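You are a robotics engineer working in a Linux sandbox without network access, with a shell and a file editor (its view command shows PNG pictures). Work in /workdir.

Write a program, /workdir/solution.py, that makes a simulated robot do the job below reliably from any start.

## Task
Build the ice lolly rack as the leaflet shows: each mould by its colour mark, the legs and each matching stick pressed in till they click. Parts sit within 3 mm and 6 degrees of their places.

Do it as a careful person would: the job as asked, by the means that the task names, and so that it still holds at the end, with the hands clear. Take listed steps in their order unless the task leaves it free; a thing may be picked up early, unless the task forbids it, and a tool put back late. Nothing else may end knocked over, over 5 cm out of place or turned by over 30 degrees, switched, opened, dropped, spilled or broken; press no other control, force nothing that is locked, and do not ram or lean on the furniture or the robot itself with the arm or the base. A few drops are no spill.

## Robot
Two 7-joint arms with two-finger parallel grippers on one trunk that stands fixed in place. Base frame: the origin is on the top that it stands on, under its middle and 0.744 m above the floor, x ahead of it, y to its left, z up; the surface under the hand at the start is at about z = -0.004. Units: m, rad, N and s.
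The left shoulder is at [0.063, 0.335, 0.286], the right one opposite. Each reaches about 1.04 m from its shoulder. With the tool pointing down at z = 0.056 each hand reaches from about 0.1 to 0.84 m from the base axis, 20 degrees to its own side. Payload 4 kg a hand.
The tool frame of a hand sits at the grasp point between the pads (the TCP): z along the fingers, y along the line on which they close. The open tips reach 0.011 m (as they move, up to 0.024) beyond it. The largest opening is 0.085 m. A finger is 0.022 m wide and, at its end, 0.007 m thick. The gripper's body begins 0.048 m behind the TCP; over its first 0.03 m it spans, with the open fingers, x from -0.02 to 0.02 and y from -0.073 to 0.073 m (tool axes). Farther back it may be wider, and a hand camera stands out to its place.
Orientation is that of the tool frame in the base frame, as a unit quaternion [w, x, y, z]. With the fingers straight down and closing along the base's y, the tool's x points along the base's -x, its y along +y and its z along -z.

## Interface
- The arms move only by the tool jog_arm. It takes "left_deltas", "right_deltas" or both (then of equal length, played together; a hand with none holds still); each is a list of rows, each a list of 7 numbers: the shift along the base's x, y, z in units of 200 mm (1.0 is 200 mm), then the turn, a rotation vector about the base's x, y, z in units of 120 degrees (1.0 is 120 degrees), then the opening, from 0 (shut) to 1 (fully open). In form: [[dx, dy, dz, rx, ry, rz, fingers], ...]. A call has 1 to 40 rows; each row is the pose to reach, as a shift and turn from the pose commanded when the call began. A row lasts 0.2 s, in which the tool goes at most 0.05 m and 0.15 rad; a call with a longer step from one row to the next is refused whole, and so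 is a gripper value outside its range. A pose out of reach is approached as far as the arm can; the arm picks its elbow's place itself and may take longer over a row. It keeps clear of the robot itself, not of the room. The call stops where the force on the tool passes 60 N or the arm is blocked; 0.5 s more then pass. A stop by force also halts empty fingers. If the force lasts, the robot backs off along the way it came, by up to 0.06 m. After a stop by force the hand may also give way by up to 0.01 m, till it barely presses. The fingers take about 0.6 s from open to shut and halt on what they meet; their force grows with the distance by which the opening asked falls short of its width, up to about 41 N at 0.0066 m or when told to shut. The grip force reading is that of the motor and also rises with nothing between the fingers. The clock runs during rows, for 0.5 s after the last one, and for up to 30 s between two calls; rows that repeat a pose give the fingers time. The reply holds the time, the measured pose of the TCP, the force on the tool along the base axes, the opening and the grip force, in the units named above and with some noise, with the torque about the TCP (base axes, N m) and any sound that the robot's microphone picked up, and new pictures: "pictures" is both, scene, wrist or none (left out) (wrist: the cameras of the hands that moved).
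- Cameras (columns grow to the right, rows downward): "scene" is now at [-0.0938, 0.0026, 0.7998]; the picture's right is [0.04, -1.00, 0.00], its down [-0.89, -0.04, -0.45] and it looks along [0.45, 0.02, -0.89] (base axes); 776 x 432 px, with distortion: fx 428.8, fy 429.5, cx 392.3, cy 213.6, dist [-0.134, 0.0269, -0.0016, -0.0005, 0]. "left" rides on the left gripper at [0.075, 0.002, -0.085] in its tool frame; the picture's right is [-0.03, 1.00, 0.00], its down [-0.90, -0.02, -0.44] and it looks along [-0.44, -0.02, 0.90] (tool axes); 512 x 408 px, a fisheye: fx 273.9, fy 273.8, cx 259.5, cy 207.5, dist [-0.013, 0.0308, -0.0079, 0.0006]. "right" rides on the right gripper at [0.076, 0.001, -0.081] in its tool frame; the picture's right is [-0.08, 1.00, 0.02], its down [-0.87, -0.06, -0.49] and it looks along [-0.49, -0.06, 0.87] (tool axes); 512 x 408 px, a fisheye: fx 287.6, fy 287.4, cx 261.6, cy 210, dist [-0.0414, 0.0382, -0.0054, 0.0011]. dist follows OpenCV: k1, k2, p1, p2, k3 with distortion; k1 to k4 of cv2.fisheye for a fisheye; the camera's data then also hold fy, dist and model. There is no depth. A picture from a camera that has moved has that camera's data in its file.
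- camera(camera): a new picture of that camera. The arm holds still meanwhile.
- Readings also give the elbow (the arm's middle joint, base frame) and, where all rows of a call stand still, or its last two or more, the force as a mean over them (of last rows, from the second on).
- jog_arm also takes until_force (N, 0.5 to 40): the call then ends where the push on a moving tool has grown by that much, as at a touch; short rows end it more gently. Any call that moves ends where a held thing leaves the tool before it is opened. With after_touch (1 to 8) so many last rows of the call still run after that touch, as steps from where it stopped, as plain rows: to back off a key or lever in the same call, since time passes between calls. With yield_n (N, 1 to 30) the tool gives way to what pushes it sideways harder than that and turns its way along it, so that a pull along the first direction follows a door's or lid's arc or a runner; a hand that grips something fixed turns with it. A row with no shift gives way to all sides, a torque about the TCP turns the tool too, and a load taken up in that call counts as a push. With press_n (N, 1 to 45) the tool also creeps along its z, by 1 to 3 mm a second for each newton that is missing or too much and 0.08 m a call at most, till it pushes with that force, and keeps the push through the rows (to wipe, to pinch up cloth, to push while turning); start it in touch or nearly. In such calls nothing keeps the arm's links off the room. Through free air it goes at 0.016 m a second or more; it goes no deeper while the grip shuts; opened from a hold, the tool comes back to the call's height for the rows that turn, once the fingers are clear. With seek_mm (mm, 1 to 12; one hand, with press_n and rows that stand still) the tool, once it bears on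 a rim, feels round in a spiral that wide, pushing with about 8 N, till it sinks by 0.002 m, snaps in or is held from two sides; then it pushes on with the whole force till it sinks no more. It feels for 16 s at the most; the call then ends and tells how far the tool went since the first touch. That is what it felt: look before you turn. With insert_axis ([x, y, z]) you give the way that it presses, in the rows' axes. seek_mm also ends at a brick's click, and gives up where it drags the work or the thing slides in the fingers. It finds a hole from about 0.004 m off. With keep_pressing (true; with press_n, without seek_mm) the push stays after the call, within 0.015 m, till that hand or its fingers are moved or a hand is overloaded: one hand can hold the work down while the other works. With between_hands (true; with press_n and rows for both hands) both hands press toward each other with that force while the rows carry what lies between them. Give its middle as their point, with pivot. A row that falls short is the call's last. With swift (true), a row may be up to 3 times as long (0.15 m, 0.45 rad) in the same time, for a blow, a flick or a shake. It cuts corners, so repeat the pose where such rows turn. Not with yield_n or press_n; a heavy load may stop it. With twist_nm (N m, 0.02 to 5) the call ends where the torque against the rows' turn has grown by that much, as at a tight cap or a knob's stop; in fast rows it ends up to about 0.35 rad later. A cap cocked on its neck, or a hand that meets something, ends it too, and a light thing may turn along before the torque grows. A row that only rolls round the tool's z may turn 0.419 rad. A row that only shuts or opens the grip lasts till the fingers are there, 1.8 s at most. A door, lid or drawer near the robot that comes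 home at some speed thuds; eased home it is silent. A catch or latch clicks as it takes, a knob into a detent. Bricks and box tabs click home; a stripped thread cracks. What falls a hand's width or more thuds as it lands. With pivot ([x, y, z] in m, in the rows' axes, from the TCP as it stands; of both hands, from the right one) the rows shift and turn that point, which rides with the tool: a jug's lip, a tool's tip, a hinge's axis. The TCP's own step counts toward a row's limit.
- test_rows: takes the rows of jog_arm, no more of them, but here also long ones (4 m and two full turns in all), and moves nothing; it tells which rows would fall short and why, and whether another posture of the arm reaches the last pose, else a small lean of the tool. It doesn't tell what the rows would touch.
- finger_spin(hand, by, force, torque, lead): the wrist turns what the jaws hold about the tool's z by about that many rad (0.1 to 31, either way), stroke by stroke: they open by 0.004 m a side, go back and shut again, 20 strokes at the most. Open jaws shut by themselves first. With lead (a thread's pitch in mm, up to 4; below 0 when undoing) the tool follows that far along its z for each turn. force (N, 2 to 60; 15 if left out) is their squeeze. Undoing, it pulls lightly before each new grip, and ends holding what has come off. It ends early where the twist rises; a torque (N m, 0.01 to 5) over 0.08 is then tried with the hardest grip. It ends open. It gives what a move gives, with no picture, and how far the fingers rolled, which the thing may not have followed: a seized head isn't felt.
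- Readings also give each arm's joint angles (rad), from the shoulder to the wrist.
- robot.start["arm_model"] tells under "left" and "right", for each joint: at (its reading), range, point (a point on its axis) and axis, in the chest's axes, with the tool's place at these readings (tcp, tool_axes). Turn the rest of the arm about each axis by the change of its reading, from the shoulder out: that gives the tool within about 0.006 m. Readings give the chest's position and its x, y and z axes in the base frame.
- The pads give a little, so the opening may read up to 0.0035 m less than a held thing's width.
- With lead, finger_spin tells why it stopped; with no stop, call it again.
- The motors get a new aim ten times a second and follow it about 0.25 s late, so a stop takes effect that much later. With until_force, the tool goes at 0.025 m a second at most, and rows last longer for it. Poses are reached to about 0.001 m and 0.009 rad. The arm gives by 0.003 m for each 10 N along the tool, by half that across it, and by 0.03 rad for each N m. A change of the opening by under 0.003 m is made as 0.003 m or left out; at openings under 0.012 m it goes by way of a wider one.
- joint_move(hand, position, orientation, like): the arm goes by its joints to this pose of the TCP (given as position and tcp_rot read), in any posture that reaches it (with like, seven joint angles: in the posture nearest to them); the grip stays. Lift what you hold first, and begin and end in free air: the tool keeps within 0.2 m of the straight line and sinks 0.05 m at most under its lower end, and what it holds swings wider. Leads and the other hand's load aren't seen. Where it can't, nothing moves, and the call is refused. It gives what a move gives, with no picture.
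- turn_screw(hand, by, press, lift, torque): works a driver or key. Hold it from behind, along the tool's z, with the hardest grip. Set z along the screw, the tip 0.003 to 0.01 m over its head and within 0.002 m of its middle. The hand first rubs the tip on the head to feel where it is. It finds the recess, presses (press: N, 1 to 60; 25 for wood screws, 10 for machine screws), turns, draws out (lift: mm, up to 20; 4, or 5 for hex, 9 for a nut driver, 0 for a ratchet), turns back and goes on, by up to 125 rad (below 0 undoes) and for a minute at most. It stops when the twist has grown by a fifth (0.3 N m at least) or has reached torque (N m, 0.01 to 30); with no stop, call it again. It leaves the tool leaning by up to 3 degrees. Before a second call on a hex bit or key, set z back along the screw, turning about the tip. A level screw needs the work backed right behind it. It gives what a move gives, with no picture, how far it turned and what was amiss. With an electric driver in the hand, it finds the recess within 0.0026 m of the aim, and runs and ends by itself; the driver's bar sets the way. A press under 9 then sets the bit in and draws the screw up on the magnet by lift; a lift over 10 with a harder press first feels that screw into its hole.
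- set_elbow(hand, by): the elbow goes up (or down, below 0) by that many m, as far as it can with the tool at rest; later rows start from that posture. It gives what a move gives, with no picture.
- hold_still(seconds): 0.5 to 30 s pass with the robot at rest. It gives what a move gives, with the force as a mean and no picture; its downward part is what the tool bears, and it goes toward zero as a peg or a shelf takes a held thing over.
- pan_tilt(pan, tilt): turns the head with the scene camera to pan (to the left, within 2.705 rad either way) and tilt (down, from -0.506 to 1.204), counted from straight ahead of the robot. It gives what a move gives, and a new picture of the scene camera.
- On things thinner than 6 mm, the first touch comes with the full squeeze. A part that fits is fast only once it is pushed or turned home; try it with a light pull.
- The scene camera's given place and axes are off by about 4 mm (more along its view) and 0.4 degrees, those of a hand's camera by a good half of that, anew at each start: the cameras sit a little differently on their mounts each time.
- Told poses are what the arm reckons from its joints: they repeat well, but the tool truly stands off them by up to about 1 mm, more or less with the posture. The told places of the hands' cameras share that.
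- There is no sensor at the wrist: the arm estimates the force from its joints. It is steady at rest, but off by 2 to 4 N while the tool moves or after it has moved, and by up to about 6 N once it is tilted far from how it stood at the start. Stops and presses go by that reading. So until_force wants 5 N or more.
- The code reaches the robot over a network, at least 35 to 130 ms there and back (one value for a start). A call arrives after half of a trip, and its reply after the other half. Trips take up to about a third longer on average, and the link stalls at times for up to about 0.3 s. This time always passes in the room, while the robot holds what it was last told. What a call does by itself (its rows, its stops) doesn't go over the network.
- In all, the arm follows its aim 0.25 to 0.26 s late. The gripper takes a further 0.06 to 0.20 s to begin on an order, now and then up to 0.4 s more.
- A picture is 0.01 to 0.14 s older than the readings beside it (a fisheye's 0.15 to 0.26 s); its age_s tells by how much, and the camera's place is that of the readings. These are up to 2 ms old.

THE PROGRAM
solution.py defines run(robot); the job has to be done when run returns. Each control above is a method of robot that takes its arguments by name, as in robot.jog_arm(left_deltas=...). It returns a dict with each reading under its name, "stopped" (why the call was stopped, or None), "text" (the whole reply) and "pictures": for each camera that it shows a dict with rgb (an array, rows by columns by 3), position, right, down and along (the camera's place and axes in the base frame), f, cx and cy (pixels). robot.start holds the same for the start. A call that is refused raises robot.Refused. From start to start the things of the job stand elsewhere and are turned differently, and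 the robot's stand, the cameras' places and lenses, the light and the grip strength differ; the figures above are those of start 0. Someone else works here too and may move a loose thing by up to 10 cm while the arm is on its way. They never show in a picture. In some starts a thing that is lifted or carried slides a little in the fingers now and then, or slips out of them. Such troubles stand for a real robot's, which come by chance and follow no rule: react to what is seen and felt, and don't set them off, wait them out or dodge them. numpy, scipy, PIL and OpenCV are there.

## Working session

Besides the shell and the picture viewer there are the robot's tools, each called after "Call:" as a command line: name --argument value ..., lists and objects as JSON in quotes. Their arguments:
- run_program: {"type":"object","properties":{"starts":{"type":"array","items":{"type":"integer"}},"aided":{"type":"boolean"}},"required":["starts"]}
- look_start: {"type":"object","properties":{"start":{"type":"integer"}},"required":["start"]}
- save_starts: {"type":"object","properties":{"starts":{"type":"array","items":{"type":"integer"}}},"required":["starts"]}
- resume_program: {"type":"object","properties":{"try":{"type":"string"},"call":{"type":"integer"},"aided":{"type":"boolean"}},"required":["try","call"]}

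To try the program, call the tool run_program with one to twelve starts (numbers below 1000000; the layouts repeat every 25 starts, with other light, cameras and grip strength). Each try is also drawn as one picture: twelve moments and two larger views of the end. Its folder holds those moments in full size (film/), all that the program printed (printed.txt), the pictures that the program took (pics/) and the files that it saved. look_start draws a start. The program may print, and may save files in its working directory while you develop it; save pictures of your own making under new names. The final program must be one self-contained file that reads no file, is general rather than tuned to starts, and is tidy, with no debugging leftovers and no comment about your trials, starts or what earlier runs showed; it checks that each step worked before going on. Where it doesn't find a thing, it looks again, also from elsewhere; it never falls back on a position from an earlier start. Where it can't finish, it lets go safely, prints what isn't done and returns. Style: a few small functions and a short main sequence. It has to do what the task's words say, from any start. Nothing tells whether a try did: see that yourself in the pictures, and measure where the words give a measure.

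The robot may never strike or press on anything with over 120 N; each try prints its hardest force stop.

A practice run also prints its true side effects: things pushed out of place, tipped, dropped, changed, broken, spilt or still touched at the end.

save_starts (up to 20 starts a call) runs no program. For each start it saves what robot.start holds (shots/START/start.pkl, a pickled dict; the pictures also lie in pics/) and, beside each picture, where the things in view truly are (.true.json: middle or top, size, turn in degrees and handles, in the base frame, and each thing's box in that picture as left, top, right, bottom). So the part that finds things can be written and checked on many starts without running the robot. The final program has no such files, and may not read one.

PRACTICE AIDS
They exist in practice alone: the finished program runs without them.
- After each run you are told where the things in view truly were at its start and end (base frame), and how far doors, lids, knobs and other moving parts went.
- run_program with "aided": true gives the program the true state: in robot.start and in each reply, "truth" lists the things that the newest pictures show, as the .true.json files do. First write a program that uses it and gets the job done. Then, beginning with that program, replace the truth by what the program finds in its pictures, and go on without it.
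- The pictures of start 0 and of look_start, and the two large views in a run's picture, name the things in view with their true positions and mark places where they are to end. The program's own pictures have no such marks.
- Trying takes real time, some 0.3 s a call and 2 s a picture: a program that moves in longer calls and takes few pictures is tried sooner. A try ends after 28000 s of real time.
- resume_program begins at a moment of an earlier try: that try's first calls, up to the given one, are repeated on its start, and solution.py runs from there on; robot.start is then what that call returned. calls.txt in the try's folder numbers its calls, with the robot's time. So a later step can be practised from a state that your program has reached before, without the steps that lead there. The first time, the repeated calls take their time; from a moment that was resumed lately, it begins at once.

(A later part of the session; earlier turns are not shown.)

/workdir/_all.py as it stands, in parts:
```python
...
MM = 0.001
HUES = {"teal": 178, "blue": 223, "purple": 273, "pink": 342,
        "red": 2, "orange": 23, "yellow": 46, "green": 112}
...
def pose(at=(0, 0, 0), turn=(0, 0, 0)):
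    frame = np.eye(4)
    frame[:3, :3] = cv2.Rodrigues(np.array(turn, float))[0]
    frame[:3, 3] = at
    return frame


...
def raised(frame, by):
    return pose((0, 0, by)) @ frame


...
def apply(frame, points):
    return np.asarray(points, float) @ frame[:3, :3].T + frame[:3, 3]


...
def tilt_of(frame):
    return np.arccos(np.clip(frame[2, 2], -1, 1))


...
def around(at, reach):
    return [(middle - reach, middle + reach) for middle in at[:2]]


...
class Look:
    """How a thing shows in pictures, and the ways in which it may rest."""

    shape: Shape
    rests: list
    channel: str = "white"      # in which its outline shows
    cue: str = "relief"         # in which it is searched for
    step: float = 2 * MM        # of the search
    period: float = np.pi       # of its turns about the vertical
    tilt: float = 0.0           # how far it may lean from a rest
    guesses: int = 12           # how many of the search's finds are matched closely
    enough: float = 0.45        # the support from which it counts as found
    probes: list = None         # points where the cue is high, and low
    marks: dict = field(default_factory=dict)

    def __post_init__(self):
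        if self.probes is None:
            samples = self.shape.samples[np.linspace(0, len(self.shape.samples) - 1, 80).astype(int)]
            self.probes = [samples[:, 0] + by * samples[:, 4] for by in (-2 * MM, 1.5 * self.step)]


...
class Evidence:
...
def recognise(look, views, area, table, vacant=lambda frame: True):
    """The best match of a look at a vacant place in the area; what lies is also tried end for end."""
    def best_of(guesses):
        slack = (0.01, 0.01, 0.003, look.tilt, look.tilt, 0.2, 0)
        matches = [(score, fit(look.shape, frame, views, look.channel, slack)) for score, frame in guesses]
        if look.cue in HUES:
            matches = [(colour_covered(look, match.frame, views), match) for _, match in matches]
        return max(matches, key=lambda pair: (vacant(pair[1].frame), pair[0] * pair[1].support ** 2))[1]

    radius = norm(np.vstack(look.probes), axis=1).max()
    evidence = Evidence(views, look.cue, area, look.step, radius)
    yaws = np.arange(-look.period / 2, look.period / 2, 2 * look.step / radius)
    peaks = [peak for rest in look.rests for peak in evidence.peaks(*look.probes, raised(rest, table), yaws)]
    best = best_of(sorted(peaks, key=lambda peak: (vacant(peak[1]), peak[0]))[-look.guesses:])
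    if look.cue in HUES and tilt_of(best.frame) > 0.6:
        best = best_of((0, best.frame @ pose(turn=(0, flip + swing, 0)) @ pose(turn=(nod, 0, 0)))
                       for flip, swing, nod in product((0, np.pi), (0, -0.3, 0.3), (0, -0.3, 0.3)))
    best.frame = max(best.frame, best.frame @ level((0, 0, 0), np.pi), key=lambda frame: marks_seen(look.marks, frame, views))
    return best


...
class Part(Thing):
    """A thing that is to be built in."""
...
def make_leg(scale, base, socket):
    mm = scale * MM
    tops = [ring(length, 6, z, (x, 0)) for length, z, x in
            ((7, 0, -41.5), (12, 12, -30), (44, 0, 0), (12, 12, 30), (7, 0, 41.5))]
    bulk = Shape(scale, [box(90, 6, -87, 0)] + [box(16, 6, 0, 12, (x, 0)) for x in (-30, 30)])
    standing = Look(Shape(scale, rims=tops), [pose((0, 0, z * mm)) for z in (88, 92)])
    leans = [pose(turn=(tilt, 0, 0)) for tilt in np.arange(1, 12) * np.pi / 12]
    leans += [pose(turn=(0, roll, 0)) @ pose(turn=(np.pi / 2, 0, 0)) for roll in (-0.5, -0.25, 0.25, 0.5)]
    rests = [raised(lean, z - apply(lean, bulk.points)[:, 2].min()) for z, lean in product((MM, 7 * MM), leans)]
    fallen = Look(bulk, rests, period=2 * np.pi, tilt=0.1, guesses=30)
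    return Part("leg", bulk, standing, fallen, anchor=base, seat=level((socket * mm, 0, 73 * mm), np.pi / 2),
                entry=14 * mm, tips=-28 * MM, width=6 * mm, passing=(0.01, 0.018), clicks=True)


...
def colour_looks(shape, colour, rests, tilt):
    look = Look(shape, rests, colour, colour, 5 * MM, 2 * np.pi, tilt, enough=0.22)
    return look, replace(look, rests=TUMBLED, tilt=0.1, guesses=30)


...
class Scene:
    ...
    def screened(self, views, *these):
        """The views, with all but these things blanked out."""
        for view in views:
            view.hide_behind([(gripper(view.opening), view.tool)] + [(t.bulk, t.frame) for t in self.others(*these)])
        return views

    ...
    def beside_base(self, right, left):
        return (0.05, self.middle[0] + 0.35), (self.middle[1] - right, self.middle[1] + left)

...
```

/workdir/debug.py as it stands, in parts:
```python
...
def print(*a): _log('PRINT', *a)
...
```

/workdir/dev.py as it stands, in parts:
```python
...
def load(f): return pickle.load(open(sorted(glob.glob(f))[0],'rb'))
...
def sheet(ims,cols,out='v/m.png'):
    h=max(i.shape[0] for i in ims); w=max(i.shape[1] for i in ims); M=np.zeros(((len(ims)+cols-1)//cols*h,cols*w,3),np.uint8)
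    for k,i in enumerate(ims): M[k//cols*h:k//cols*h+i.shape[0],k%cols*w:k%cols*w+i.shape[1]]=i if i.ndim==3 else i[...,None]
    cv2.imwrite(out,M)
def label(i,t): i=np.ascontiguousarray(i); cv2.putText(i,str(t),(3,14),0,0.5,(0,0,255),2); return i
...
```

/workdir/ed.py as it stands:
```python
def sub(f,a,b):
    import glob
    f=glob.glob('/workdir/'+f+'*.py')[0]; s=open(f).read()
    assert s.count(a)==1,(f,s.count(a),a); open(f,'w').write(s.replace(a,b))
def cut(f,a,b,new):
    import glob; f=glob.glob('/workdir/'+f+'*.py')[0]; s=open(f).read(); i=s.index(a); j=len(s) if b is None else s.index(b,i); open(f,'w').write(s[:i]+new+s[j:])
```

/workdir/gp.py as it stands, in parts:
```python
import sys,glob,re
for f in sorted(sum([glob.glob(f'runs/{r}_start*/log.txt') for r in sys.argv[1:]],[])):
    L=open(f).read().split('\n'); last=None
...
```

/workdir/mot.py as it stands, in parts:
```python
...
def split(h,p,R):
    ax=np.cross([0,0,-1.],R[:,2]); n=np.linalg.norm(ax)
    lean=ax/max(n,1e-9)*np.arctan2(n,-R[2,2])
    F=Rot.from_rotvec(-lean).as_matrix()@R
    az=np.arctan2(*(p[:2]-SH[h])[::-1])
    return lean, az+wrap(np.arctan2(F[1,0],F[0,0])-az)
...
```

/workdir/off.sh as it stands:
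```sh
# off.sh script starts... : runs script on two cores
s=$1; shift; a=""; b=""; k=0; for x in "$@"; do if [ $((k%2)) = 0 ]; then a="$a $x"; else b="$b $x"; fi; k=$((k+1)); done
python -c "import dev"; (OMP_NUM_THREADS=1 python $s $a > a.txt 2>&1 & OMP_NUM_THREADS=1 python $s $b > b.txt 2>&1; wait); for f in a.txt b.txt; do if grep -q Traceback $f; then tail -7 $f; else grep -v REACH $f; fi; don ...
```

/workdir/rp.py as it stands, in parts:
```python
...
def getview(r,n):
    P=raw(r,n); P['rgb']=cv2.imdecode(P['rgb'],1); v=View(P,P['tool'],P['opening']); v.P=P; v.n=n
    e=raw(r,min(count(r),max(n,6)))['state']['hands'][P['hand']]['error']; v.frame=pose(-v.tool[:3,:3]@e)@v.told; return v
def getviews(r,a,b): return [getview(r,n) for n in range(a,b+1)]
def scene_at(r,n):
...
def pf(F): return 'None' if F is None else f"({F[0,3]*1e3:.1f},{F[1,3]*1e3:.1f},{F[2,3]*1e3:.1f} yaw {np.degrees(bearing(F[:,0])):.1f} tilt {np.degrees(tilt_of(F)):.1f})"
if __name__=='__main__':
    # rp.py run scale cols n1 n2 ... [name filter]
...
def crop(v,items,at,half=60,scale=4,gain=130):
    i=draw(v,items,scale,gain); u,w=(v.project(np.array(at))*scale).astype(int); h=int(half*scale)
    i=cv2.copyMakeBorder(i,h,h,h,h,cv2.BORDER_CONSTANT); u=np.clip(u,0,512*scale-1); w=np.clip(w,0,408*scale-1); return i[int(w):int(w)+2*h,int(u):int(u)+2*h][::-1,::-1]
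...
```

Call:
run_program --starts '[401,402,403,405,407,409,410,411,412,416,418,421]' --aided true

```text
start 401: the program ran to its end; ended at 670 s after 380 calls; force stops 0; side effects: none; picture: runs/029_start401/film.png
truly, at the start (base frame, m): rack plate middle [0.174, -0.115, 0.021], turned -103.0 degrees; red mould middle [0.384, -0.215, 0.05], turned -97.0 degrees; orange mould middle [0.456, -0.103, 0.05], turned -90.0 degrees; yellow mould middle [0.444, -0.347, 0.045], turned -114.0 degrees; green mould middle [0.456, -0.159, 0.05], turned 103.0 degrees; teal mould middle [0.354, -0.345, 0.045], turned -129.0 degrees; blue mould middle [0.383, -0.103, 0.05], turned 89.0 degrees; purple mould middle [0.456, -0.215, 0.05], turned -90.0 degrees; pink mould middle [0.383, -0.159, 0.05], turned 90.0 degrees; rack leg middle [0.256, 0.489, 0.049], turned 88.0 degrees; rack leg middle [0.257, 0.416, 0.049], turned -176.0 degrees; red stick middle [0.432, 0.339, 0.059], turned 92.0 degrees; orange stick middle [0.363, 0.399, 0.059], turned -88.0 degrees; yellow stick middle [0.403, 0.584, 0.016], turned -175.0 degrees; green stick middle [0.366, 0.455, 0.059], turned 106.0 degrees; teal stick middle [0.435, 0.395, 0.059], turned -90.0 degrees
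truly, at the end (base frame, m): rack plate middle [0.291, 0.036, 0.022], turned -58.0 degrees; red mould middle [0.384, -0.215, 0.05], turned -97.0 degrees; orange mould middle [0.456, -0.103, 0.05], turned -90.0 degrees; yellow mould middle [0.444, -0.347, 0.045], turned -114.0 degrees; green mould middle [0.456, -0.159, 0.05], turned 103.0 degrees; teal mould middle [0.354, -0.345, 0.045], turned -129.0 degrees; blue mould middle [0.383, -0.103, 0.05], turned 89.0 degrees; purple mould middle [0.456, -0.215, 0.05], turned -90.0 degrees; pink mould middle [0.383, -0.159, 0.05], turned 90.0 degrees; rack leg middle [0.25, 0.251, 0.011], turned 54.0 degrees; rack leg middle [0.278, 0.316, 0.014], turned -94.0 degrees; red stick middle [0.432, 0.339, 0.059], turned 92.0 degrees; pink stick middle [0.32, 0.262, 0.016], turned -160.0 degrees; lolly rack base middle [0.354, 0.112, 0.008], turned -58.0 degrees; lolly rack leaflet middle [0.613, 0.136, 0.131], turned -88.0 degrees; lolly mould tray middle [0.343, -0.187, 0.019], turned -90.0 degrees

start 402: the program ran to its end; ended at 689 s after 379 calls; force stops 0; side effects: none; picture: runs/029_start402/film.png
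truly, at the start (base frame, m): rack plate middle [0.233, -0.516, 0.019], turned -114.0 degrees; red mould middle [0.405, -0.468, 0.043], turned 89.0 degrees; orange mould middle [0.474, -0.408, 0.043], turned 89.0 degrees; yellow mould middle [0.493, -0.589, 0.038], turned 22.0 degrees; green mould middle [0.409, -0.524, 0.043], turned 83.0 degrees; teal mould middle [0.398, -0.357, 0.043], turned 94.0 degrees; blue mould middle [0.567, -0.441, 0.038], turned 73.0 degrees; purple mould middle [0.47, -0.352, 0.043], turned -86.0 degrees; pink mould middle [0.402, -0.413, 0.043], turned -82.0 degrees; rack leg middle [0.298, 0.194, 0.043], turned 91.0 degrees; rack leg middle [0.309, 0.124, 0.043], turned -178.0 degrees; red stick middle [0.475, 0.075, 0.052], turned -108.0 degrees; orange stick middle [0.402, 0.13, 0.052], turned -101.0 degrees; yellow stick middle [0.433, 0.327, 0.009], turned -21.0 degrees; green stick middle [0.403, 0.074, 0.052], turned -85.0 degrees; teal stick middle [0.402, 0.185, 0.052], turned -83.0 degrees
truly, at the end (base frame, m): rack plate middle [0.441, -0.203, 0.013], turned -98.0 degrees; red mould middle [0.405, -0.468, 0.043], turned 89.0 degrees; orange mould middle [0.474, -0.408, 0.043], turned 89.0 degrees; yellow mould middle [0.493, -0.589, 0.038], turned 22.0 degrees; green mould middle [0.409, -0.524, 0.043], turned 83.0 degrees; teal mould middle [0.398, -0.357, 0.043], turned 94.0 degrees; blue mould middle [0.567, -0.441, 0.038], turned 73.0 degrees; purple mould middle [0.47, -0.352, 0.043], turned -86.0 degrees; pink mould middle [0.402, -0.413, 0.043], turned -82.0 degrees; rack leg middle [0.382, -0.047, 0.011], turned -88.0 degrees; rack leg middle [0.32, -0.141, 0.039], turned -179.0 degrees; red stick middle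 [0.475, 0.075, 0.052], turned -108.0 degrees; orange stick middle [0.402, 0.13, 0.052], turned -101.0 degrees; yellow stick middle [0.433, 0.327, 0.009], turned -21.0 degrees; green stick middle [0.403, 0.074, 0.052], turned -85.0 degrees; teal stick middle [0.402, 0.185, 0.052], turned -83.0 degrees

start 403: the program ran to its end; ended at 708 s after 381 calls; force stops 0; side effects: none; picture: runs/029_start403/film.png
truly, at the start (base frame, m): rack plate middle [0.188, -0.076, 0.024], turned -74.0 degrees; red mould middle [0.37, -0.145, 0.05], turned -86.0 degrees; orange mould middle [0.376, -0.086, 0.05], turned 94.0 degrees; yellow mould middle [0.448, -0.344, 0.045], turned 22.0 degrees; green mould middle [0.448, -0.153, 0.05], turned 95.0 degrees; teal mould middle [0.354, -0.325, 0.045], turned -95.0 degrees; blue mould middle [0.453, -0.093, 0.05], turned 85.0 degrees; purple mould middle [0.364, -0.205, 0.05], turned -83.0 degrees; pink mould middle [0.442, -0.212, 0.05], turned 75.0 degrees; rack leg middle [0.329, 0.462, 0.05], turned 92.0 degrees; rack leg middle [0.311, 0.397, 0.05], turned -94.0 degrees; red stick middle [0.423, 0.399, 0.06], turned -82.0 degrees; orange stick middle [0.452, 0.297, 0.06], turned -66.0 degrees; yellow stick middle [0.481, 0.597, 0.014], turned 136.0 degrees; green stick middle [0.427, 0.458, 0.06], turned -100.0 degrees; teal stick middle [0.5, 0.394, 0.06], turned -76.0 degrees
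truly, at the end (base frame, m): rack plate middle [0.26, 0.077, 0.021], turned -75.0 degrees; red mould middle [0.37, -0.145, 0.05], turned -86.0 degrees; orange mould middle [0.376, -0.086, 0.05], turned 94.0 degrees; yellow mould middle [0.448, -0.344, 0.045], turned 22.0 degrees; green mould middle [0.448, -0.153, 0.05], turned 95.0 degrees; teal mould middle [0.354, -0.325, 0.045], turned -95.0 degrees; blue mould middle [0.453, -0.093, 0.05], turned 85.0 degrees; purple mould middle [0.364, -0.205, 0.05], turned -83.0 degrees; pink mould middle [0.442, -0.212, 0.05], turned 75.0 degrees; rack leg middle [0.364, 0.238, 0.018], turned -88.0 degrees; rack leg middle [0.402, 0.092, 0.004], turned -106.0 degrees; red stick middle [0.423, 0.399, 0.06], turned -82.0 degrees; orange stick middle [0.452, 0.297, 0.06], turned -66.0 degrees; yellow stick middle [0.481, 0.597, 0.014], turned 136.0 degrees; green stick middle [0.427, 0.458, 0.06], turned -100.0 degrees; teal stick middle [0.5, 0.394, 0.06], turned -76.0 degrees

start 405: the program ran to its end; ended at 703 s after 382 calls; force stops 0; side effects: none; picture: runs/029_start405/film.png
truly, at the start (base frame, m): rack plate middle [0.192, -0.499, 0.023], turned -90.0 degrees; red mould middle [0.375, -0.578, 0.05], turned -108.0 degrees; orange mould middle [0.459, -0.586, 0.05], turned -95.0 degrees; yellow mould middle [0.381, -0.514, 0.05], turned -95.0 degrees; green mould middle [0.393, -0.386, 0.05], turned -86.0 degrees; teal mould middle [0.471, -0.458, 0.05], turned 85.0 degrees; blue mould middle [0.465, -0.522, 0.05], turned -106.0 degrees; purple mould middle [0.387, -0.45, 0.05], turned 85.0 degrees; pink mould middle [0.481, -0.211, 0.045], turned -42.0 degrees; rack leg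 middle [0.305, 0.17, 0.05], turned -159.0 degrees; rack leg middle [0.295, 0.106, 0.05], turned 87.0 degrees; red stick middle [0.419, 0.174, 0.061], turned 78.0 degrees; orange stick middle [0.467, -0.043, 0.01], turned -161.0 degrees; yellow stick middle [0.506, 0.234, 0.061], turned 87.0 degrees; green stick middle [0.415, 0.11, 0.061], turned 68.0 degrees; teal stick middle [0.499, 0.105, 0.061], turned 103.0 degrees
truly, at the end (base frame, m): rack plate middle [0.295, -0.28, 0.033], turned -98.0 degrees; red mould middle [0.375, -0.578, 0.05], turned -108.0 degrees; orange mould middle [0.459, -0.586, 0.05], turned -95.0 degrees; yellow mould middle [0.381, -0.514, 0.05], turned -95.0 degrees; green mould middle [0.393, -0.386, 0.05], turned -86.0 degrees; teal mould middle [0.471, -0.458, 0.05], turned 85.0 degrees; blue mould middle [0.465, -0.522, 0.05], turned -106.0 degrees; purple mould middle [0.387, -0.45, 0.05], turned 85.0 degrees; pink mould middle [0.481, -0.211, 0.045], turned -42.0 degrees; rack leg middle [0.345, -0.059, 0.013], turned 87.0 degrees; rack leg middle [0.096, 0.034, -0.006], turned 133.0 degrees; red stick middle [0.419, 0.174, 0.061], turned 78.0 degrees; orange stick middle [0.467, -0.043, 0.01], turned -163.0 degrees; yellow stick middle [0.506, 0.234, 0.061], turned 87.0 degrees; green stick middle [0.415, 0.11, 0.061], turned 68.0 degrees; teal stick middle [0.499, 0.105, 0.061], turned 103.0 degrees

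start 407: the program ran to its end; ended at 539 s after 298 calls; force stops 0; side effects: none; picture: runs/029_start407/film.png
truly, at the start (base frame, m): rack plate middle [0.231, -0.16, 0.025], turned 45.0 degrees; red mould middle [0.603, -0.174, 0.045], turned 108.0 degrees; orange mould middle [0.496, -0.093, 0.05], turned -85.0 degrees; yellow mould middle [0.575, -0.228, 0.045], turned -82.0 degrees; green mould middle [0.428, -0.154, 0.05], turned 95.0 degrees; teal mould middle [0.395, -0.344, 0.045], turned -76.0 degrees; blue mould middle [0.424, -0.099, 0.05], turned -87.0 degrees; purple mould middle [0.504, -0.204, 0.05], turned -85.0 degrees; pink mould middle [0.433, -0.209, 0.05], turned -85.0 degrees; rack leg middle [0.27, 0.455, 0.049], turned 137.0 degrees; rack leg middle [0.271, 0.399, 0.049], turned 108.0 degrees; red stick middle [0.378, 0.399, 0.059], turned -99.0 degrees; orange stick middle [0.484, 0.27, 0.016], turned -41.0 degrees; yellow stick middle [0.514, 0.545, 0.016], turned -98.0 degrees; green stick middle [0.373, 0.453, 0.059], turned 95.0 degrees; teal stick middle [0.369, 0.508, 0.059], turned 76.0 degrees
truly, at the end (base frame, m): rack plate middle [0.289, -0.015, 0.028], turned 46.0 degrees; red mould middle [0.603, -0.174, 0.045], turned 108.0 degrees; orange mould middle [0.496, -0.093, 0.05], turned -85.0 degrees; yellow mould middle [0.575, -0.228, 0.045], turned -82.0 degrees; green mould middle [0.428, -0.154, 0.05], turned 95.0 degrees; teal mould middle [0.395, -0.344, 0.045], turned -76.0 degrees; blue mould middle [0.424, -0.099, 0.05], turned -87.0 degrees; purple mould middle [0.504, -0.204, 0.05], turned -85.0 degrees; pink mould middle [0.433, -0.209, 0.05], turned -85.0 degrees; rack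 leg middle [0.297, 0.376, 0.022], turned 95.0 degrees; rack leg middle [0.243, 0.437, 0.019], turned 95.0 degrees; red stick middle [0.378, 0.399, 0.059], turned -99.0 degrees; orange stick middle [0.484, 0.27, 0.016], turned -41.0 degrees; yellow stick middle [0.514, 0.545, 0.016], turned -98.0 degrees; green stick middle [0.373, 0.453, 0.059], turned 95.0 degrees; teal stick middle [0.369, 0.508, 0.059], turned 76.0 degrees

start 409: the program ran to its end; ended at 684 s after 378 calls; force stops 0; side effects: none; picture: runs/029_start409/film.png
truly, at the start (base frame, m): rack plate middle [0.18, -0.053, 0.023], turned 106.0 degrees; red mould middle [0.406, -0.133, 0.054], turned 95.0 degrees; orange mould middle [0.488, -0.126, 0.054], turned 90.0 degrees; yellow mould middle [0.401, -0.071, 0.054], turned -85.0 degrees; green mould middle [0.498, -0.251, 0.054], turned -85.0 degrees; teal mould middle [0.419, -0.343, 0.049], turned -102.0 degrees; blue mould middle [0.411, -0.196, 0.054], turned -85.0 degrees; purple mould middle [0.482, -0.064, 0.054], turned -98.0 degrees; pink mould middle [0.493, -0.189, 0.054], turned 95.0 degrees; rack leg middle [0.216, 0.434, 0.054], turned 92.0 degrees; rack leg middle [0.234, 0.387, 0.054], turned 94.0 degrees; red stick middle [0.355, 0.392, 0.065], turned 90.0 degrees; orange stick middle [0.428, 0.254, 0.018], turned -130.0 degrees; yellow stick middle [0.511, 0.673, 0.016], turned 152.0 degrees; green stick middle [0.35, 0.454, 0.065], turned 95.0 degrees; teal stick middle [0.436, 0.398, 0.065], turned -102.0 degrees
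truly, at the end (base frame, m): rack plate middle [0.248, 0.026, 0.027], turned 107.0 degrees; red mould middle [0.406, -0.133, 0.054], turned 95.0 degrees; orange mould middle [0.488, -0.126, 0.054], turned 90.0 degrees; yellow mould middle [0.401, -0.071, 0.054], turned -85.0 degrees; green mould middle [0.498, -0.251, 0.054], turned -85.0 degrees; teal mould middle [0.419, -0.343, 0.049], turned -102.0 degrees; blue mould middle [0.411, -0.196, 0.054], turned -85.0 degrees; purple mould middle [0.482, -0.064, 0.054], turned -98.0 degrees; pink mould middle [0.493, -0.189, 0.054], turned 95.0 degrees; rack leg middle [0.228, 0.39, 0.019], turned 95.0 degrees; rack leg middle [0.295, 0.147, 0.006], turned 98.0 degrees; red stick middle [0.355, 0.392, 0.065], turned 90.0 degrees; orange stick middle [0.428, 0.254, 0.018], turned -130.0 degrees; blue stick middle [0.291, 0.546, 0.022], turned 103.0 degrees; pink stick middle [0.277, 0.308, 0.021], turned -155.0 degrees; lolly rack base middle [0.325, 0.115, 0.007], turned -85.0 degrees

start 410: the program ran to its end; ended at 701 s after 381 calls; force stops 0; side effects: none; picture: runs/029_start410/film.png
truly, at the start (base frame, m): rack plate middle [0.198, -0.52, 0.019], turned 3.0 degrees; red mould middle [0.489, -0.399, 0.047], turned 105.0 degrees; orange mould middle [0.496, -0.516, 0.047], turned -82.0 degrees; yellow mould middle [0.47, -0.641, 0.042], turned -79.0 degrees; green mould middle [0.413, -0.403, 0.047], turned -76.0 degrees; teal mould middle [0.422, -0.579, 0.047], turned 90.0 degrees; blue mould middle [0.492, -0.458, 0.047], turned -89.0 degrees; purple mould middle [0.416, -0.462, 0.047], turned 101.0 degrees; pink mould middle [0.419, -0.521, 0.047], turned 93.0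 degrees; rack leg middle [0.275, 0.164, 0.046], turned 12.0 degrees; rack leg middle [0.301, 0.073, 0.046], turned 169.0 degrees; red stick middle [0.478, 0.027, 0.057], turned 93.0 degrees; orange stick middle [0.399, 0.082, 0.057], turned -105.0 degrees; yellow stick middle [0.469, 0.203, 0.057], turned -105.0 degrees; green stick middle [0.472, 0.145, 0.057], turned -106.0 degrees; teal stick middle [0.475, 0.086, 0.057], turned -73.0 degrees
truly, at the end (base frame, m): rack plate middle [0.351, -0.219, 0.02], turned -87.0 degrees; red mould middle [0.489, -0.399, 0.047], turned 105.0 degrees; orange mould middle [0.496, -0.516, 0.047], turned -82.0 degrees; yellow mould middle [0.47, -0.641, 0.042], turned -79.0 degrees; green mould middle [0.413, -0.403, 0.047], turned -76.0 degrees; teal mould middle [0.422, -0.579, 0.047], turned 90.0 degrees; blue mould middle [0.492, -0.458, 0.047], turned -89.0 degrees; purple mould middle [0.416, -0.462, 0.047], turned 101.0 degrees; pink mould middle [0.419, -0.521, 0.047], turned 93.0 degrees; rack leg middle [0.166, 0.043, 0.003], turned -177.0 degrees; rack leg middle [0.285, -0.267, 0.001], turned 3.0 degrees; red stick middle [0.478, 0.027, 0.057], turned 93.0 degrees; orange stick middle [0.399, 0.082, 0.057], turned -105.0 degrees; yellow stick middle [0.469, 0.203, 0.057], turned -105.0 degrees; green stick middle [0.472, 0.145, 0.057], turned -106.0 degrees; teal stick middle [0.475, 0.086, 0.057], turned -73.0 degrees

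start 411: the program ran to its end; ended at 721 s after 379 calls; force stops 0; side effects: none; picture: runs/029_start411/film.png
truly, at the start (base frame, m): rack plate middle [0.185, -0.173, 0.023], turned -93.0 degrees; red mould middle [0.368, -0.077, 0.047], turned -95.0 degrees; orange mould middle [0.357, -0.191, 0.047], turned 85.0 degrees; yellow mould middle [0.442, -0.084, 0.047], turned -95.0 degrees; green mould middle [0.363, -0.134, 0.047], turned 85.0 degrees; teal mould middle [0.357, -0.344, 0.042], turned -117.0 degrees; blue mould middle [0.432, -0.198, 0.047], turned -105.0 degrees; purple mould middle [0.427, -0.255, 0.047], turned -89.0 degrees; pink mould middle [0.437, -0.141, 0.047], turned -95.0 degrees; rack leg middle [0.3, 0.479, 0.046], turned 79.0 degrees; rack leg middle [0.289, 0.417, 0.046], turned -35.0 degrees; red stick middle [0.402, 0.449, 0.057], turned 79.0 degrees; orange stick middle [0.434, 0.287, 0.057], turned 92.0 degrees; yellow stick middle [0.474, 0.677, 0.012], turned 174.0 degrees; green stick middle [0.391, 0.392, 0.057], turned -110.0 degrees; teal stick middle [0.465, 0.378, 0.057], turned -111.0 degrees
truly, at the end (base frame, m): rack plate middle [0.244, -0.047, 0.061], turned -92.0 degrees; red mould middle [0.368, -0.077, 0.047], turned -95.0 degrees; orange mould middle [0.357, -0.191, 0.047], turned 85.0 degrees; yellow mould middle [0.442, -0.084, 0.047], turned -95.0 degrees; green mould middle [0.363, -0.134, 0.047], turned 85.0 degrees; teal mould middle [0.357, -0.344, 0.042], turned -117.0 degrees; purple mould middle [0.427, -0.255, 0.047], turned -89.0 degrees; pink mould middle [0.437, -0.141, 0.047], turned -95.0 degrees; rack leg middle [0.44, 0.178, 0.0], turned -4.0 degrees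; rack leg middle [0.319, 0.015, 0.049], turned -94.0 degrees; red stick middle [0.402, 0.449, 0.057], turned 79.0 degrees; orange stick middle [0.434, 0.287, 0.057], turned 92.0 degrees; yellow stick middle [0.474, 0.677, 0.012], turned 174.0 degrees; green stick middle [0.391, 0.392, 0.057], turned -110.0 degrees; teal stick middle [0.465, 0.378, 0.057], turned -111.0 degrees; blue stick middle [0.346, 0.584, 0.012], turned 107.0 degrees

start 412: the program ran to its end; ended at 707 s after 368 calls; force stops 0; side effects: none; picture: runs/029_start412/film.png
truly, at the start (base frame, m): rack plate middle [0.146, -0.167, 0.024], turned 13.0 degrees; red mould middle [0.352, -0.225, 0.05], turned 100.0 degrees; orange mould middle [0.43, -0.212, 0.05], turned -89.0 degrees; yellow mould middle [0.363, -0.285, 0.05], turned -70.0 degrees; green mould middle [0.331, -0.106, 0.05], turned 100.0 degrees; teal mould middle [0.341, -0.166, 0.05], turned -80.0 degrees; blue mould middle [0.44, -0.271, 0.05], turned 100.0 degrees; purple mould middle [0.419, -0.152, 0.05], turned 100.0 degrees; pink mould middle [0.455, 0.012, 0.045], turned 81.0 degrees; rack leg middle [0.231, 0.499, 0.05], turned -176.0 degrees; rack leg middle [0.231, 0.414, 0.05], turned 83.0 degrees; red stick middle [0.344, 0.41, 0.06], turned 94.0 degrees; orange stick middle [0.363, 0.301, 0.061], turned -177.0 degrees; yellow stick middle [0.43, 0.56, 0.06], turned -83.0 degrees; green stick middle [0.352, 0.47, 0.06], turned -97.0 degrees; teal stick middle [0.422, 0.401, 0.06], turned 77.0 degrees
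truly, at the end (base frame, m): rack plate middle [0.192, -0.109, 0.061], turned 14.0 degrees; red mould middle [0.352, -0.225, 0.05], turned 100.0 degrees; orange mould middle [0.43, -0.212, 0.05], turned -89.0 degrees; green mould middle [0.33, -0.105, 0.05], turned 100.0 degrees; teal mould middle [0.341, -0.166, 0.05], turned -80.0 degrees; blue mould middle [0.44, -0.271, 0.05], turned 100.0 degrees; purple mould middle [0.419, -0.152, 0.05], turned 100.0 degrees; pink mould middle [0.455, 0.012, 0.045], turned 81.0 degrees; rack leg middle [0.35, 0.706, 0.04], turned 153.0 degrees; rack leg middle [0.077, 0.208, -0.003], turned -73.0 degrees; red stick middle [0.344, 0.41, 0.06], turned 94.0 degrees; orange stick middle [0.363, 0.301, 0.061], turned -177.0 degrees; yellow stick middle [0.43, 0.56, 0.06], turned -83.0 degrees; green stick middle [0.352, 0.47, 0.06], turned -97.0 degrees; teal stick middle [0.422, 0.401, 0.06], turned 77.0 degrees; blue stick middle [0.359, 0.53, 0.06], turned -88.0 degrees

start 416: the program ran to its end; ended at 693 s after 380 calls; force stops 0; side effects: none; picture: runs/029_start416/film.png
truly, at the start (base frame, m): rack plate middle [0.157, -0.078, 0.015], turned -87.0 degrees; red mould middle [0.435, -0.135, 0.045], turned -85.0 degrees; orange mould middle [0.365, -0.078, 0.045], turned -92.0 degrees; yellow mould middle [0.393, -0.331, 0.04], turned -21.0 degrees; green mould middle [0.437, -0.08, 0.045], turned 83.0 degrees; teal mould middle [0.36, -0.244, 0.045], turned -79.0 degrees; blue mould middle [0.486, -0.208, 0.04], turned -170.0 degrees; purple mould middle [0.363, -0.133, 0.045], turned 81.0 degrees; pink mould middle [0.361, -0.188, 0.045], turned 88.0 degrees; rack leg middle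 [0.32, 0.488, 0.044], turned -43.0 degrees; rack leg middle [0.29, 0.389, 0.044], turned 132.0 degrees; red stick middle [0.415, 0.466, 0.054], turned -102.0 degrees; orange stick middle [0.483, 0.289, 0.011], turned -141.0 degrees; yellow stick middle [0.49, 0.589, 0.012], turned 168.0 degrees; green stick middle [0.411, 0.41, 0.054], turned 71.0 degrees; teal stick middle [0.483, 0.406, 0.054], turned -92.0 degrees
truly, at the end (base frame, m): rack plate middle [0.201, -0.018, 0.017], turned -91.0 degrees; red mould middle [0.435, -0.135, 0.045], turned -85.0 degrees; orange mould middle [0.365, -0.078, 0.045], turned -92.0 degrees; yellow mould middle [0.393, -0.331, 0.04], turned -21.0 degrees; green mould middle [0.437, -0.08, 0.045], turned 83.0 degrees; teal mould middle [0.36, -0.244, 0.045], turned -79.0 degrees; purple mould middle [0.363, -0.133, 0.045], turned 81.0 degrees; pink mould middle [0.361, -0.188, 0.045], turned 88.0 degrees; rack leg middle [0.338, 0.305, 0.006], turned 86.0 degrees; rack leg middle [0.242, 0.074, -0.004], turned -131.0 degrees; red stick middle [0.415, 0.466, 0.054], turned -102.0 degrees; orange stick middle [0.483, 0.289, 0.011], turned -141.0 degrees; yellow stick middle [0.49, 0.589, 0.012], turned 168.0 degrees; green stick middle [0.411, 0.411, 0.054], turned 71.0 degrees; teal stick middle [0.483, 0.406, 0.054], turned -92.0 degrees; blue stick middle [0.406, 0.589, 0.011], turned 49.0 degrees

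start 418: the program ran to its end; ended at 593 s after 313 calls; force stops 0; side effects: none; picture: runs/029_start418/film.png
truly, at the start (base frame, m): rack plate middle [0.207, -0.169, 0.021], turned 177.0 degrees; red mould middle [0.385, -0.146, 0.048], turned -74.0 degrees; orange mould middle [0.432, -0.31, 0.048], turned 106.0 degrees; yellow mould middle [0.497, -0.405, 0.044], turned 2.0 degrees; green mould middle [0.416, -0.255, 0.048], turned 106.0 degrees; teal mould middle [0.471, -0.18, 0.048], turned 95.0 degrees; blue mould middle [0.487, -0.235, 0.048], turned 106.0 degrees; purple mould middle [0.4, -0.201, 0.048], turned 106.0 degrees; pink mould middle [0.456, -0.126, 0.048], turned 94.0 degrees; rack leg middle [0.222, 0.385, 0.048], turned 23.0 degrees; rack leg middle [0.228, 0.294, 0.048], turned -34.0 degrees; red stick middle [0.34, 0.321, 0.058], turned 115.0 degrees; orange stick middle [0.421, 0.203, 0.014], turned -137.0 degrees; yellow stick middle [0.471, 0.506, 0.014], turned 48.0 degrees; green stick middle [0.333, 0.378, 0.058], turned -79.0 degrees; teal stick middle [0.413, 0.33, 0.058], turned 104.0 degrees
truly, at the end (base frame, m): rack plate middle [0.283, -0.062, 0.032], turned -176.0 degrees; red mould middle [0.386, -0.15, 0.048], turned -74.0 degrees; orange mould middle [0.432, -0.31, 0.048], turned 106.0 degrees; yellow mould middle [0.497, -0.405, 0.044], turned 2.0 degrees; green mould middle [0.416, -0.255, 0.048], turned 106.0 degrees; teal mould middle [0.471, -0.18, 0.048], turned 95.0 degrees; blue mould middle [0.487, -0.235, 0.048], turned 106.0 degrees; purple mould middle [0.4, -0.201, 0.048], turned 106.0 degrees; pink mould middle [0.456, -0.126, 0.048], turned 94.0 degrees; rack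 leg middle [0.19, 0.387, 0.017], turned 96.0 degrees; rack leg middle [0.263, 0.308, 0.019], turned -109.0 degrees; red stick middle [0.341, 0.322, 0.058], turned 103.0 degrees; orange stick middle [0.421, 0.203, 0.014], turned -137.0 degrees; yellow stick middle [0.471, 0.506, 0.014], turned 48.0 degrees; green stick middle [0.334, 0.378, 0.058], turned -80.0 degrees; teal stick middle [0.413, 0.33, 0.058], turned 104.0 degrees

start 421: the program ran to its end; ended at 693 s after 373 calls; force stops 0; side effects: none; picture: runs/029_start421/film.png
truly, at the start (base frame, m): rack plate middle [0.25, -0.487, 0.023], turned 2.0 degrees; red mould middle [0.441, -0.465, 0.048], turned 100.0 degrees; orange mould middle [0.451, -0.524, 0.048], turned 100.0 degrees; yellow mould middle [0.538, -0.57, 0.048], turned 100.0 degrees; green mould middle [0.431, -0.406, 0.048], turned -67.0 degrees; teal mould middle [0.461, -0.583, 0.048], turned 100.0 degrees; blue mould middle [0.528, -0.511, 0.048], turned 112.0 degrees; purple mould middle [0.518, -0.451, 0.048], turned 100.0 degrees; pink mould middle [0.509, -0.274, 0.043], turned 133.0 degrees; rack leg middle [0.261, 0.144, 0.048], turned 152.0 degrees; rack leg middle [0.282, 0.062, 0.048], turned 101.0 degrees; red stick middle [0.386, 0.097, 0.058], turned -97.0 degrees; orange stick middle [0.47, 0.046, 0.058], turned 96.0 degrees; yellow stick middle [0.463, 0.106, 0.058], turned -101.0 degrees; green stick middle [0.38, 0.157, 0.058], turned -75.0 degrees; teal stick middle [0.451, 0.225, 0.058], turned -65.0 degrees
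truly, at the end (base frame, m): rack plate middle [0.306, -0.265, 0.023], turned -87.0 degrees; red mould middle [0.441, -0.465, 0.048], turned 100.0 degrees; orange mould middle [0.451, -0.524, 0.048], turned 100.0 degrees; yellow mould middle [0.538, -0.57, 0.048], turned 100.0 degrees; green mould middle [0.431, -0.406, 0.048], turned -67.0 degrees; teal mould middle [0.461, -0.583, 0.048], turned 100.0 degrees; blue mould middle [0.528, -0.511, 0.048], turned 112.0 degrees; purple mould middle [0.518, -0.451, 0.048], turned 100.0 degrees; pink mould middle [0.509, -0.274, 0.043], turned 133.0 degrees; rack leg middle [0.266, 0.114, 0.017], turned -173.0 degrees; rack leg middle [0.347, -0.173, 0.002], turned 135.0 degrees; red stick middle [0.386, 0.097, 0.058], turned -97.0 degrees; orange stick middle [0.47, 0.046, 0.058], turned 96.0 degrees; yellow stick middle [0.464, 0.106, 0.058], turned -101.0 degrees; green stick middle [0.38, 0.157, 0.058], turned -75.0 degrees; teal stick middle [0.451, 0.225, 0.058], turned -65.0 degrees
```

```bash
cd /workdir; grep -h "FAILED" runs/029*/log.txt; cat > dd.py <<'E'
from rp import *
import re,ast
def cases(kind):
    out=[]
    for d in sorted(glob.glob('/workdir/runs/029_start*')):
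        first=None
        for l in open(d+'/log.txt'):
            if ' DROP ' in l: w=l.split(); name,first=w[3],int(w[4]); at=np.array(l[l.rindex('[')+1:l.rindex(']')].split(),float)
            if ' TRUE ' in l and name==kind: out.append((d.split('/')[-1],first,at,int(l.split()[3]),ast.literal_eval(l[l.index('{'):])))
    return out
if __name__=='__main__':
    ims=[]
    for k,(r,first,at,n,t) in enumerate(cases(sys.argv[1])):
        v=getview(r,n+1); print(k,r[-3:],t['centre'],t['tilt'],'away',round(norm((at-t['centre'])[:2]),2))
        ims.append(label(crop(v,[],t['centre'],*((70,1.6) if sys.argv[1]=='leg' else (150,1.2))),f"{k} t{t['tilt']}"))
    sheet(ims,7 if sys.argv[1]=='leg' else 4)
E
python dd.py leg | paste - - -
```

```text
[99 206] FAILED Failed('the leg slipped out of the fingers')
[169 343] FAILED Failed('the left arm did not get where it should')
[213 417] FAILED Failed('something is in the way to the leg')
0 401 [0.278, 0.31, 0.012] 85 away 0.09	1 401 [0.278, 0.316, 0.014] 95 away 0.04	2 402 [0.32, -0.141, 0.039] 90 away 0.25
3 402 [0.377, -0.044, 0.012] 101 away 0.07	4 403 [0.378, 0.04, 0.051] 0 away 0.01	5 403 [0.364, 0.238, 0.018] 90 away 0.05
6 405 [0.096, 0.034, -0.006] 90 away 0.21	7 405 [0.345, -0.059, 0.013] 103 away 0.06	8 407 [0.297, 0.376, 0.022] 74 away 0.04
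9 409 [0.295, 0.147, 0.006] 90 away 0.1	10 409 [0.228, 0.39, 0.019] 75 away 0.03	11 410 [0.285, -0.267, 0.001] 94 away 0.11
12 410 [0.166, 0.043, 0.003] 95 away 0.14	13 411 [0.32, 0.013, 0.049] 0 away 0.01	14 411 [0.44, 0.178, 0.0] 93 away 0.15
15 412 [0.077, 0.208, -0.003] 90 away 0.21	16 412 [0.35, 0.706, 0.04] 90 away 0.29	17 416 [0.26, 0.028, 0.045] 75 away 0.11
18 416 [0.338, 0.305, 0.006] 98 away 0.12	19 418 [0.263, 0.309, 0.019] 90 away 0.06	20 421 [0.349, -0.173, 0.002] 90 away 0.09
21 421 [0.266, 0.114, 0.017] 90 away 0.01		
```

View /workdir/v/m.png

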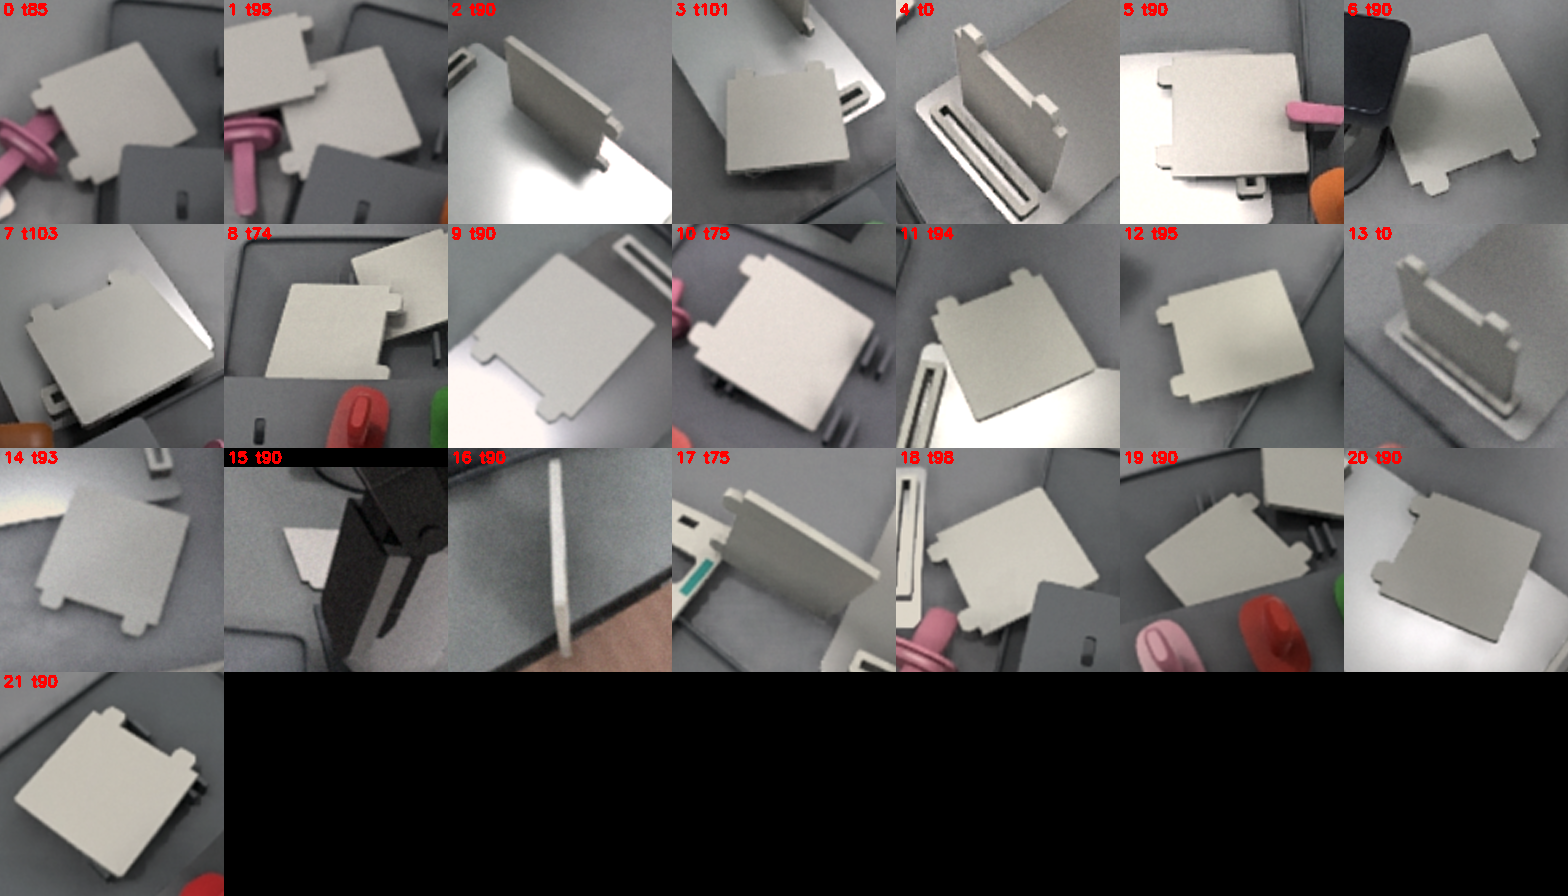

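```bash
cd /workdir && cat > e5.py <<'E'
from ed import *
sub('p2_','''    marks: dict = field(default_factory=dict)
''','''    marks: dict = field(default_factory=dict)
    twins: list = field(default_factory=list)   # turns after which it looks much the same
''')
sub('p2_','''what lies is also tried end for end''','''what has fallen is also tried in its twin poses''')
sub('p2_','''    if look.cue in HUES and tilt_of(best.frame) > 0.6:
        best = best_of((0, best.frame @ pose(turn=(0, flip + swing, 0)) @ pose(turn=(nod, 0, 0)))
                       for flip, swing, nod in product((0, np.pi), (0, -0.3, 0.3), (0, -0.3, 0.3)))
''','''    if look.twins and (tilt_of(best.frame) > 0.6 or look.cue not in HUES):
        best = best_of((1, best.frame @ twin) for twin in look.twins)
''')
sub('p3_','''    look = Look(shape, rests, colour, colour, 5 * MM, 2 * np.pi, tilt, enough=0.22)
''','''    twins = [pose(turn=(0, flip + swing, 0)) @ pose(turn=(nod, 0, 0))
             for flip, swing, nod in product((0, np.pi), (0, -0.3, 0.3), (0, -0.3, 0.3))]
    look = Look(shape, rests, colour, colour, 5 * MM, 2 * np.pi, tilt, enough=0.22, twins=twins)
''')
cut('p3_','    leans = [pose(turn=(tilt','    return Part("leg"','''    leans = [pose(turn=(tilt, 0, 0)) @ pose(turn=(0, roll, 0)) for tilt, roll in
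             [(0, 0), (0, 0.25), (0.3, 0), (0.6, 0), (0.95, 0), (1.3, 0), (1.3, np.pi / 4), (np.pi / 2, 0)]]
    rests = [raised(lean, z * MM - apply(lean, bulk.points)[:, 2].min()) for z, lean in product((2, 7, 20), leans)]
    face = np.array(list(product(range(-36, 37, 18), [0], range(-79, 0, 18))))
    edge = np.array([*product((-45, 45), [0], range(-80, 0, 9)), *product(range(-40, 41, 10), [0], (-87, 0))])
    twins = [pose((0, 0, -43.5 * mm), (0, roll, 0)) @ pose((0, 0, 43.5 * mm)) for roll in np.arange(4) * np.pi / 2]
    fallen = Look(bulk, rests, "shiny", "plain", 3 * MM, 2 * np.pi, 0.1, 30, 0.6, [face * mm, edge * mm], twins=twins)
''')
E
python e5.py; cat > t36.py <<'E'
from dd import *
C=cases('leg'); mode=os.environ.get('M','true')
for k in map(int,sys.argv[1:]):
    r,first,at,n,t=C[k]; sc=scene_at(r,first); leg=[l for l in sc.legs if l.frame is None][-1]
    views,area={'true':(getviews(r,n,n+2),around(t['centre'],.16)),'first':(getviews(r,first,first+2),around(at,.16)),'sweep':(getviews(r,first+3,first+12),sc.beside_base(.62,.8))}[mode]
    ts=[x for v in views for x in v.P['truth'] if 'leg' in x['name']]+[t]
    t0=time.time(); m=recognise(leg.fallen,sc.screened(views,leg),area,sc.table); dt=time.time()-t0
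    c=apply(m.frame,leg.centre); tt=min(ts,key=lambda x:norm(c-x['centre'])); e=(c-tt['centre'])*1e3
    m0=recognise(leg.look,views,area,sc.table)
    print(k,'OK ' if norm(e)<4 else 'BAD',f'sup {m.support:.2f} seen {m.seen} err {e.round()} tilt {np.degrees(tilt_of(m.frame)):.0f}/{tt["tilt"]} stand {m0.support:.2f} {dt:.0f}s',flush=True)
    pickle.dump(m,open(f'/tmp/m{mode}{k}.pkl','wb'))
E
sh off.sh t36.py $(seq 0 21) | sort -n
```

```text
0 OK  sup 0.86 seen 114 err [ 1. -0.  1.] tilt 85/85 stand 0.27 1s
1 OK  sup 0.75 seen 134 err [1. 0. 4.] tilt 83/85 stand 0.28 1s
2 BAD sup 0.57 seen 132 err [  13. -144.  -10.] tilt 41/90 stand 0.35 1s
3 OK  sup 0.74 seen 135 err [-0. -0.  0.] tilt 103/101 stand 0.50 1s
4 BAD sup 0.59 seen 81 err [  67. -140.  -13.] tilt 153/0 stand 0.78 1s
5 OK  sup 0.79 seen 132 err [ 0. -0. -1.] tilt 90/90 stand 0.48 1s
6 OK  sup 0.71 seen 161 err [-0.  0.  1.] tilt 90/90 stand 0.25 1s
7 OK  sup 0.68 seen 162 err [ 1. -1. -1.] tilt 105/103 stand 0.28 1s
8 OK  sup 0.83 seen 119 err [ 1. -1. -2.] tilt 72/74 stand 0.24 1s
9 OK  sup 0.76 seen 156 err [1. 0. 1.] tilt 89/90 stand 0.47 1s
10 OK  sup 0.81 seen 157 err [-0. -0.  1.] tilt 75/75 stand 0.27 1s
11 OK  sup 0.61 seen 139 err [ 1.  0. -3.] tilt 93/94 stand 0.30 1s
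12 OK  sup 0.82 seen 142 err [-1.  0.  1.] tilt 96/95 stand 0.28 1s
13 BAD sup 0.51 seen 130 err [-107. -108.  -36.] tilt 91/0 stand 0.34 1s
14 OK  sup 0.60 seen 142 err [-0. -0.  2.] tilt 94/93 stand 0.32 1s
15 OK  sup 0.86 seen 141 err [-3. -1. -1.] tilt 91/90 stand 0.30 1s
16 BAD sup 0.61 seen 117 err [  75. -134.   13.] tilt 10/90 stand 0.52 1s
17 BAD sup 0.63 seen 119 err [  2.  -1. -11.] tilt 165/75 stand 0.32 1s
18 OK  sup 0.73 seen 118 err [ 0. -1.  1.] tilt 99/98 stand 0.47 1s
19 OK  sup 0.71 seen 132 err [-0. -1.  0.] tilt 89/90 stand 0.26 1s
20 OK  sup 0.81 seen 152 err [ 1.  1. -1.] tilt 89/90 stand 0.40 1s
21 OK  sup 0.86 seen 152 err [0. 0. 1.] tilt 89/90 stand 0.30 1s
```

```bash
cd /workdir && cat > t37.py <<'E'
from dd import *
C=cases('leg'); ims=[]
for k in map(int,sys.argv[1:]):
    r,first,at,n,t=C[k]; sc=scene_at(r,first); leg=[l for l in sc.legs if l.frame is None][-1]
    m=pickle.load(open(f'/tmp/mtrue{k}.pkl','rb'))
    for v in sc.screened(getviews(r,n,n+2),leg): ims.append(label(crop(v,[(leg.bulk,m.frame)],apply(m.frame,leg.centre),80,1.6),k))
sheet(ims,6)
E
python t37.py 2 4 13 16 17 11 14 7
```

```text
(no output)
```

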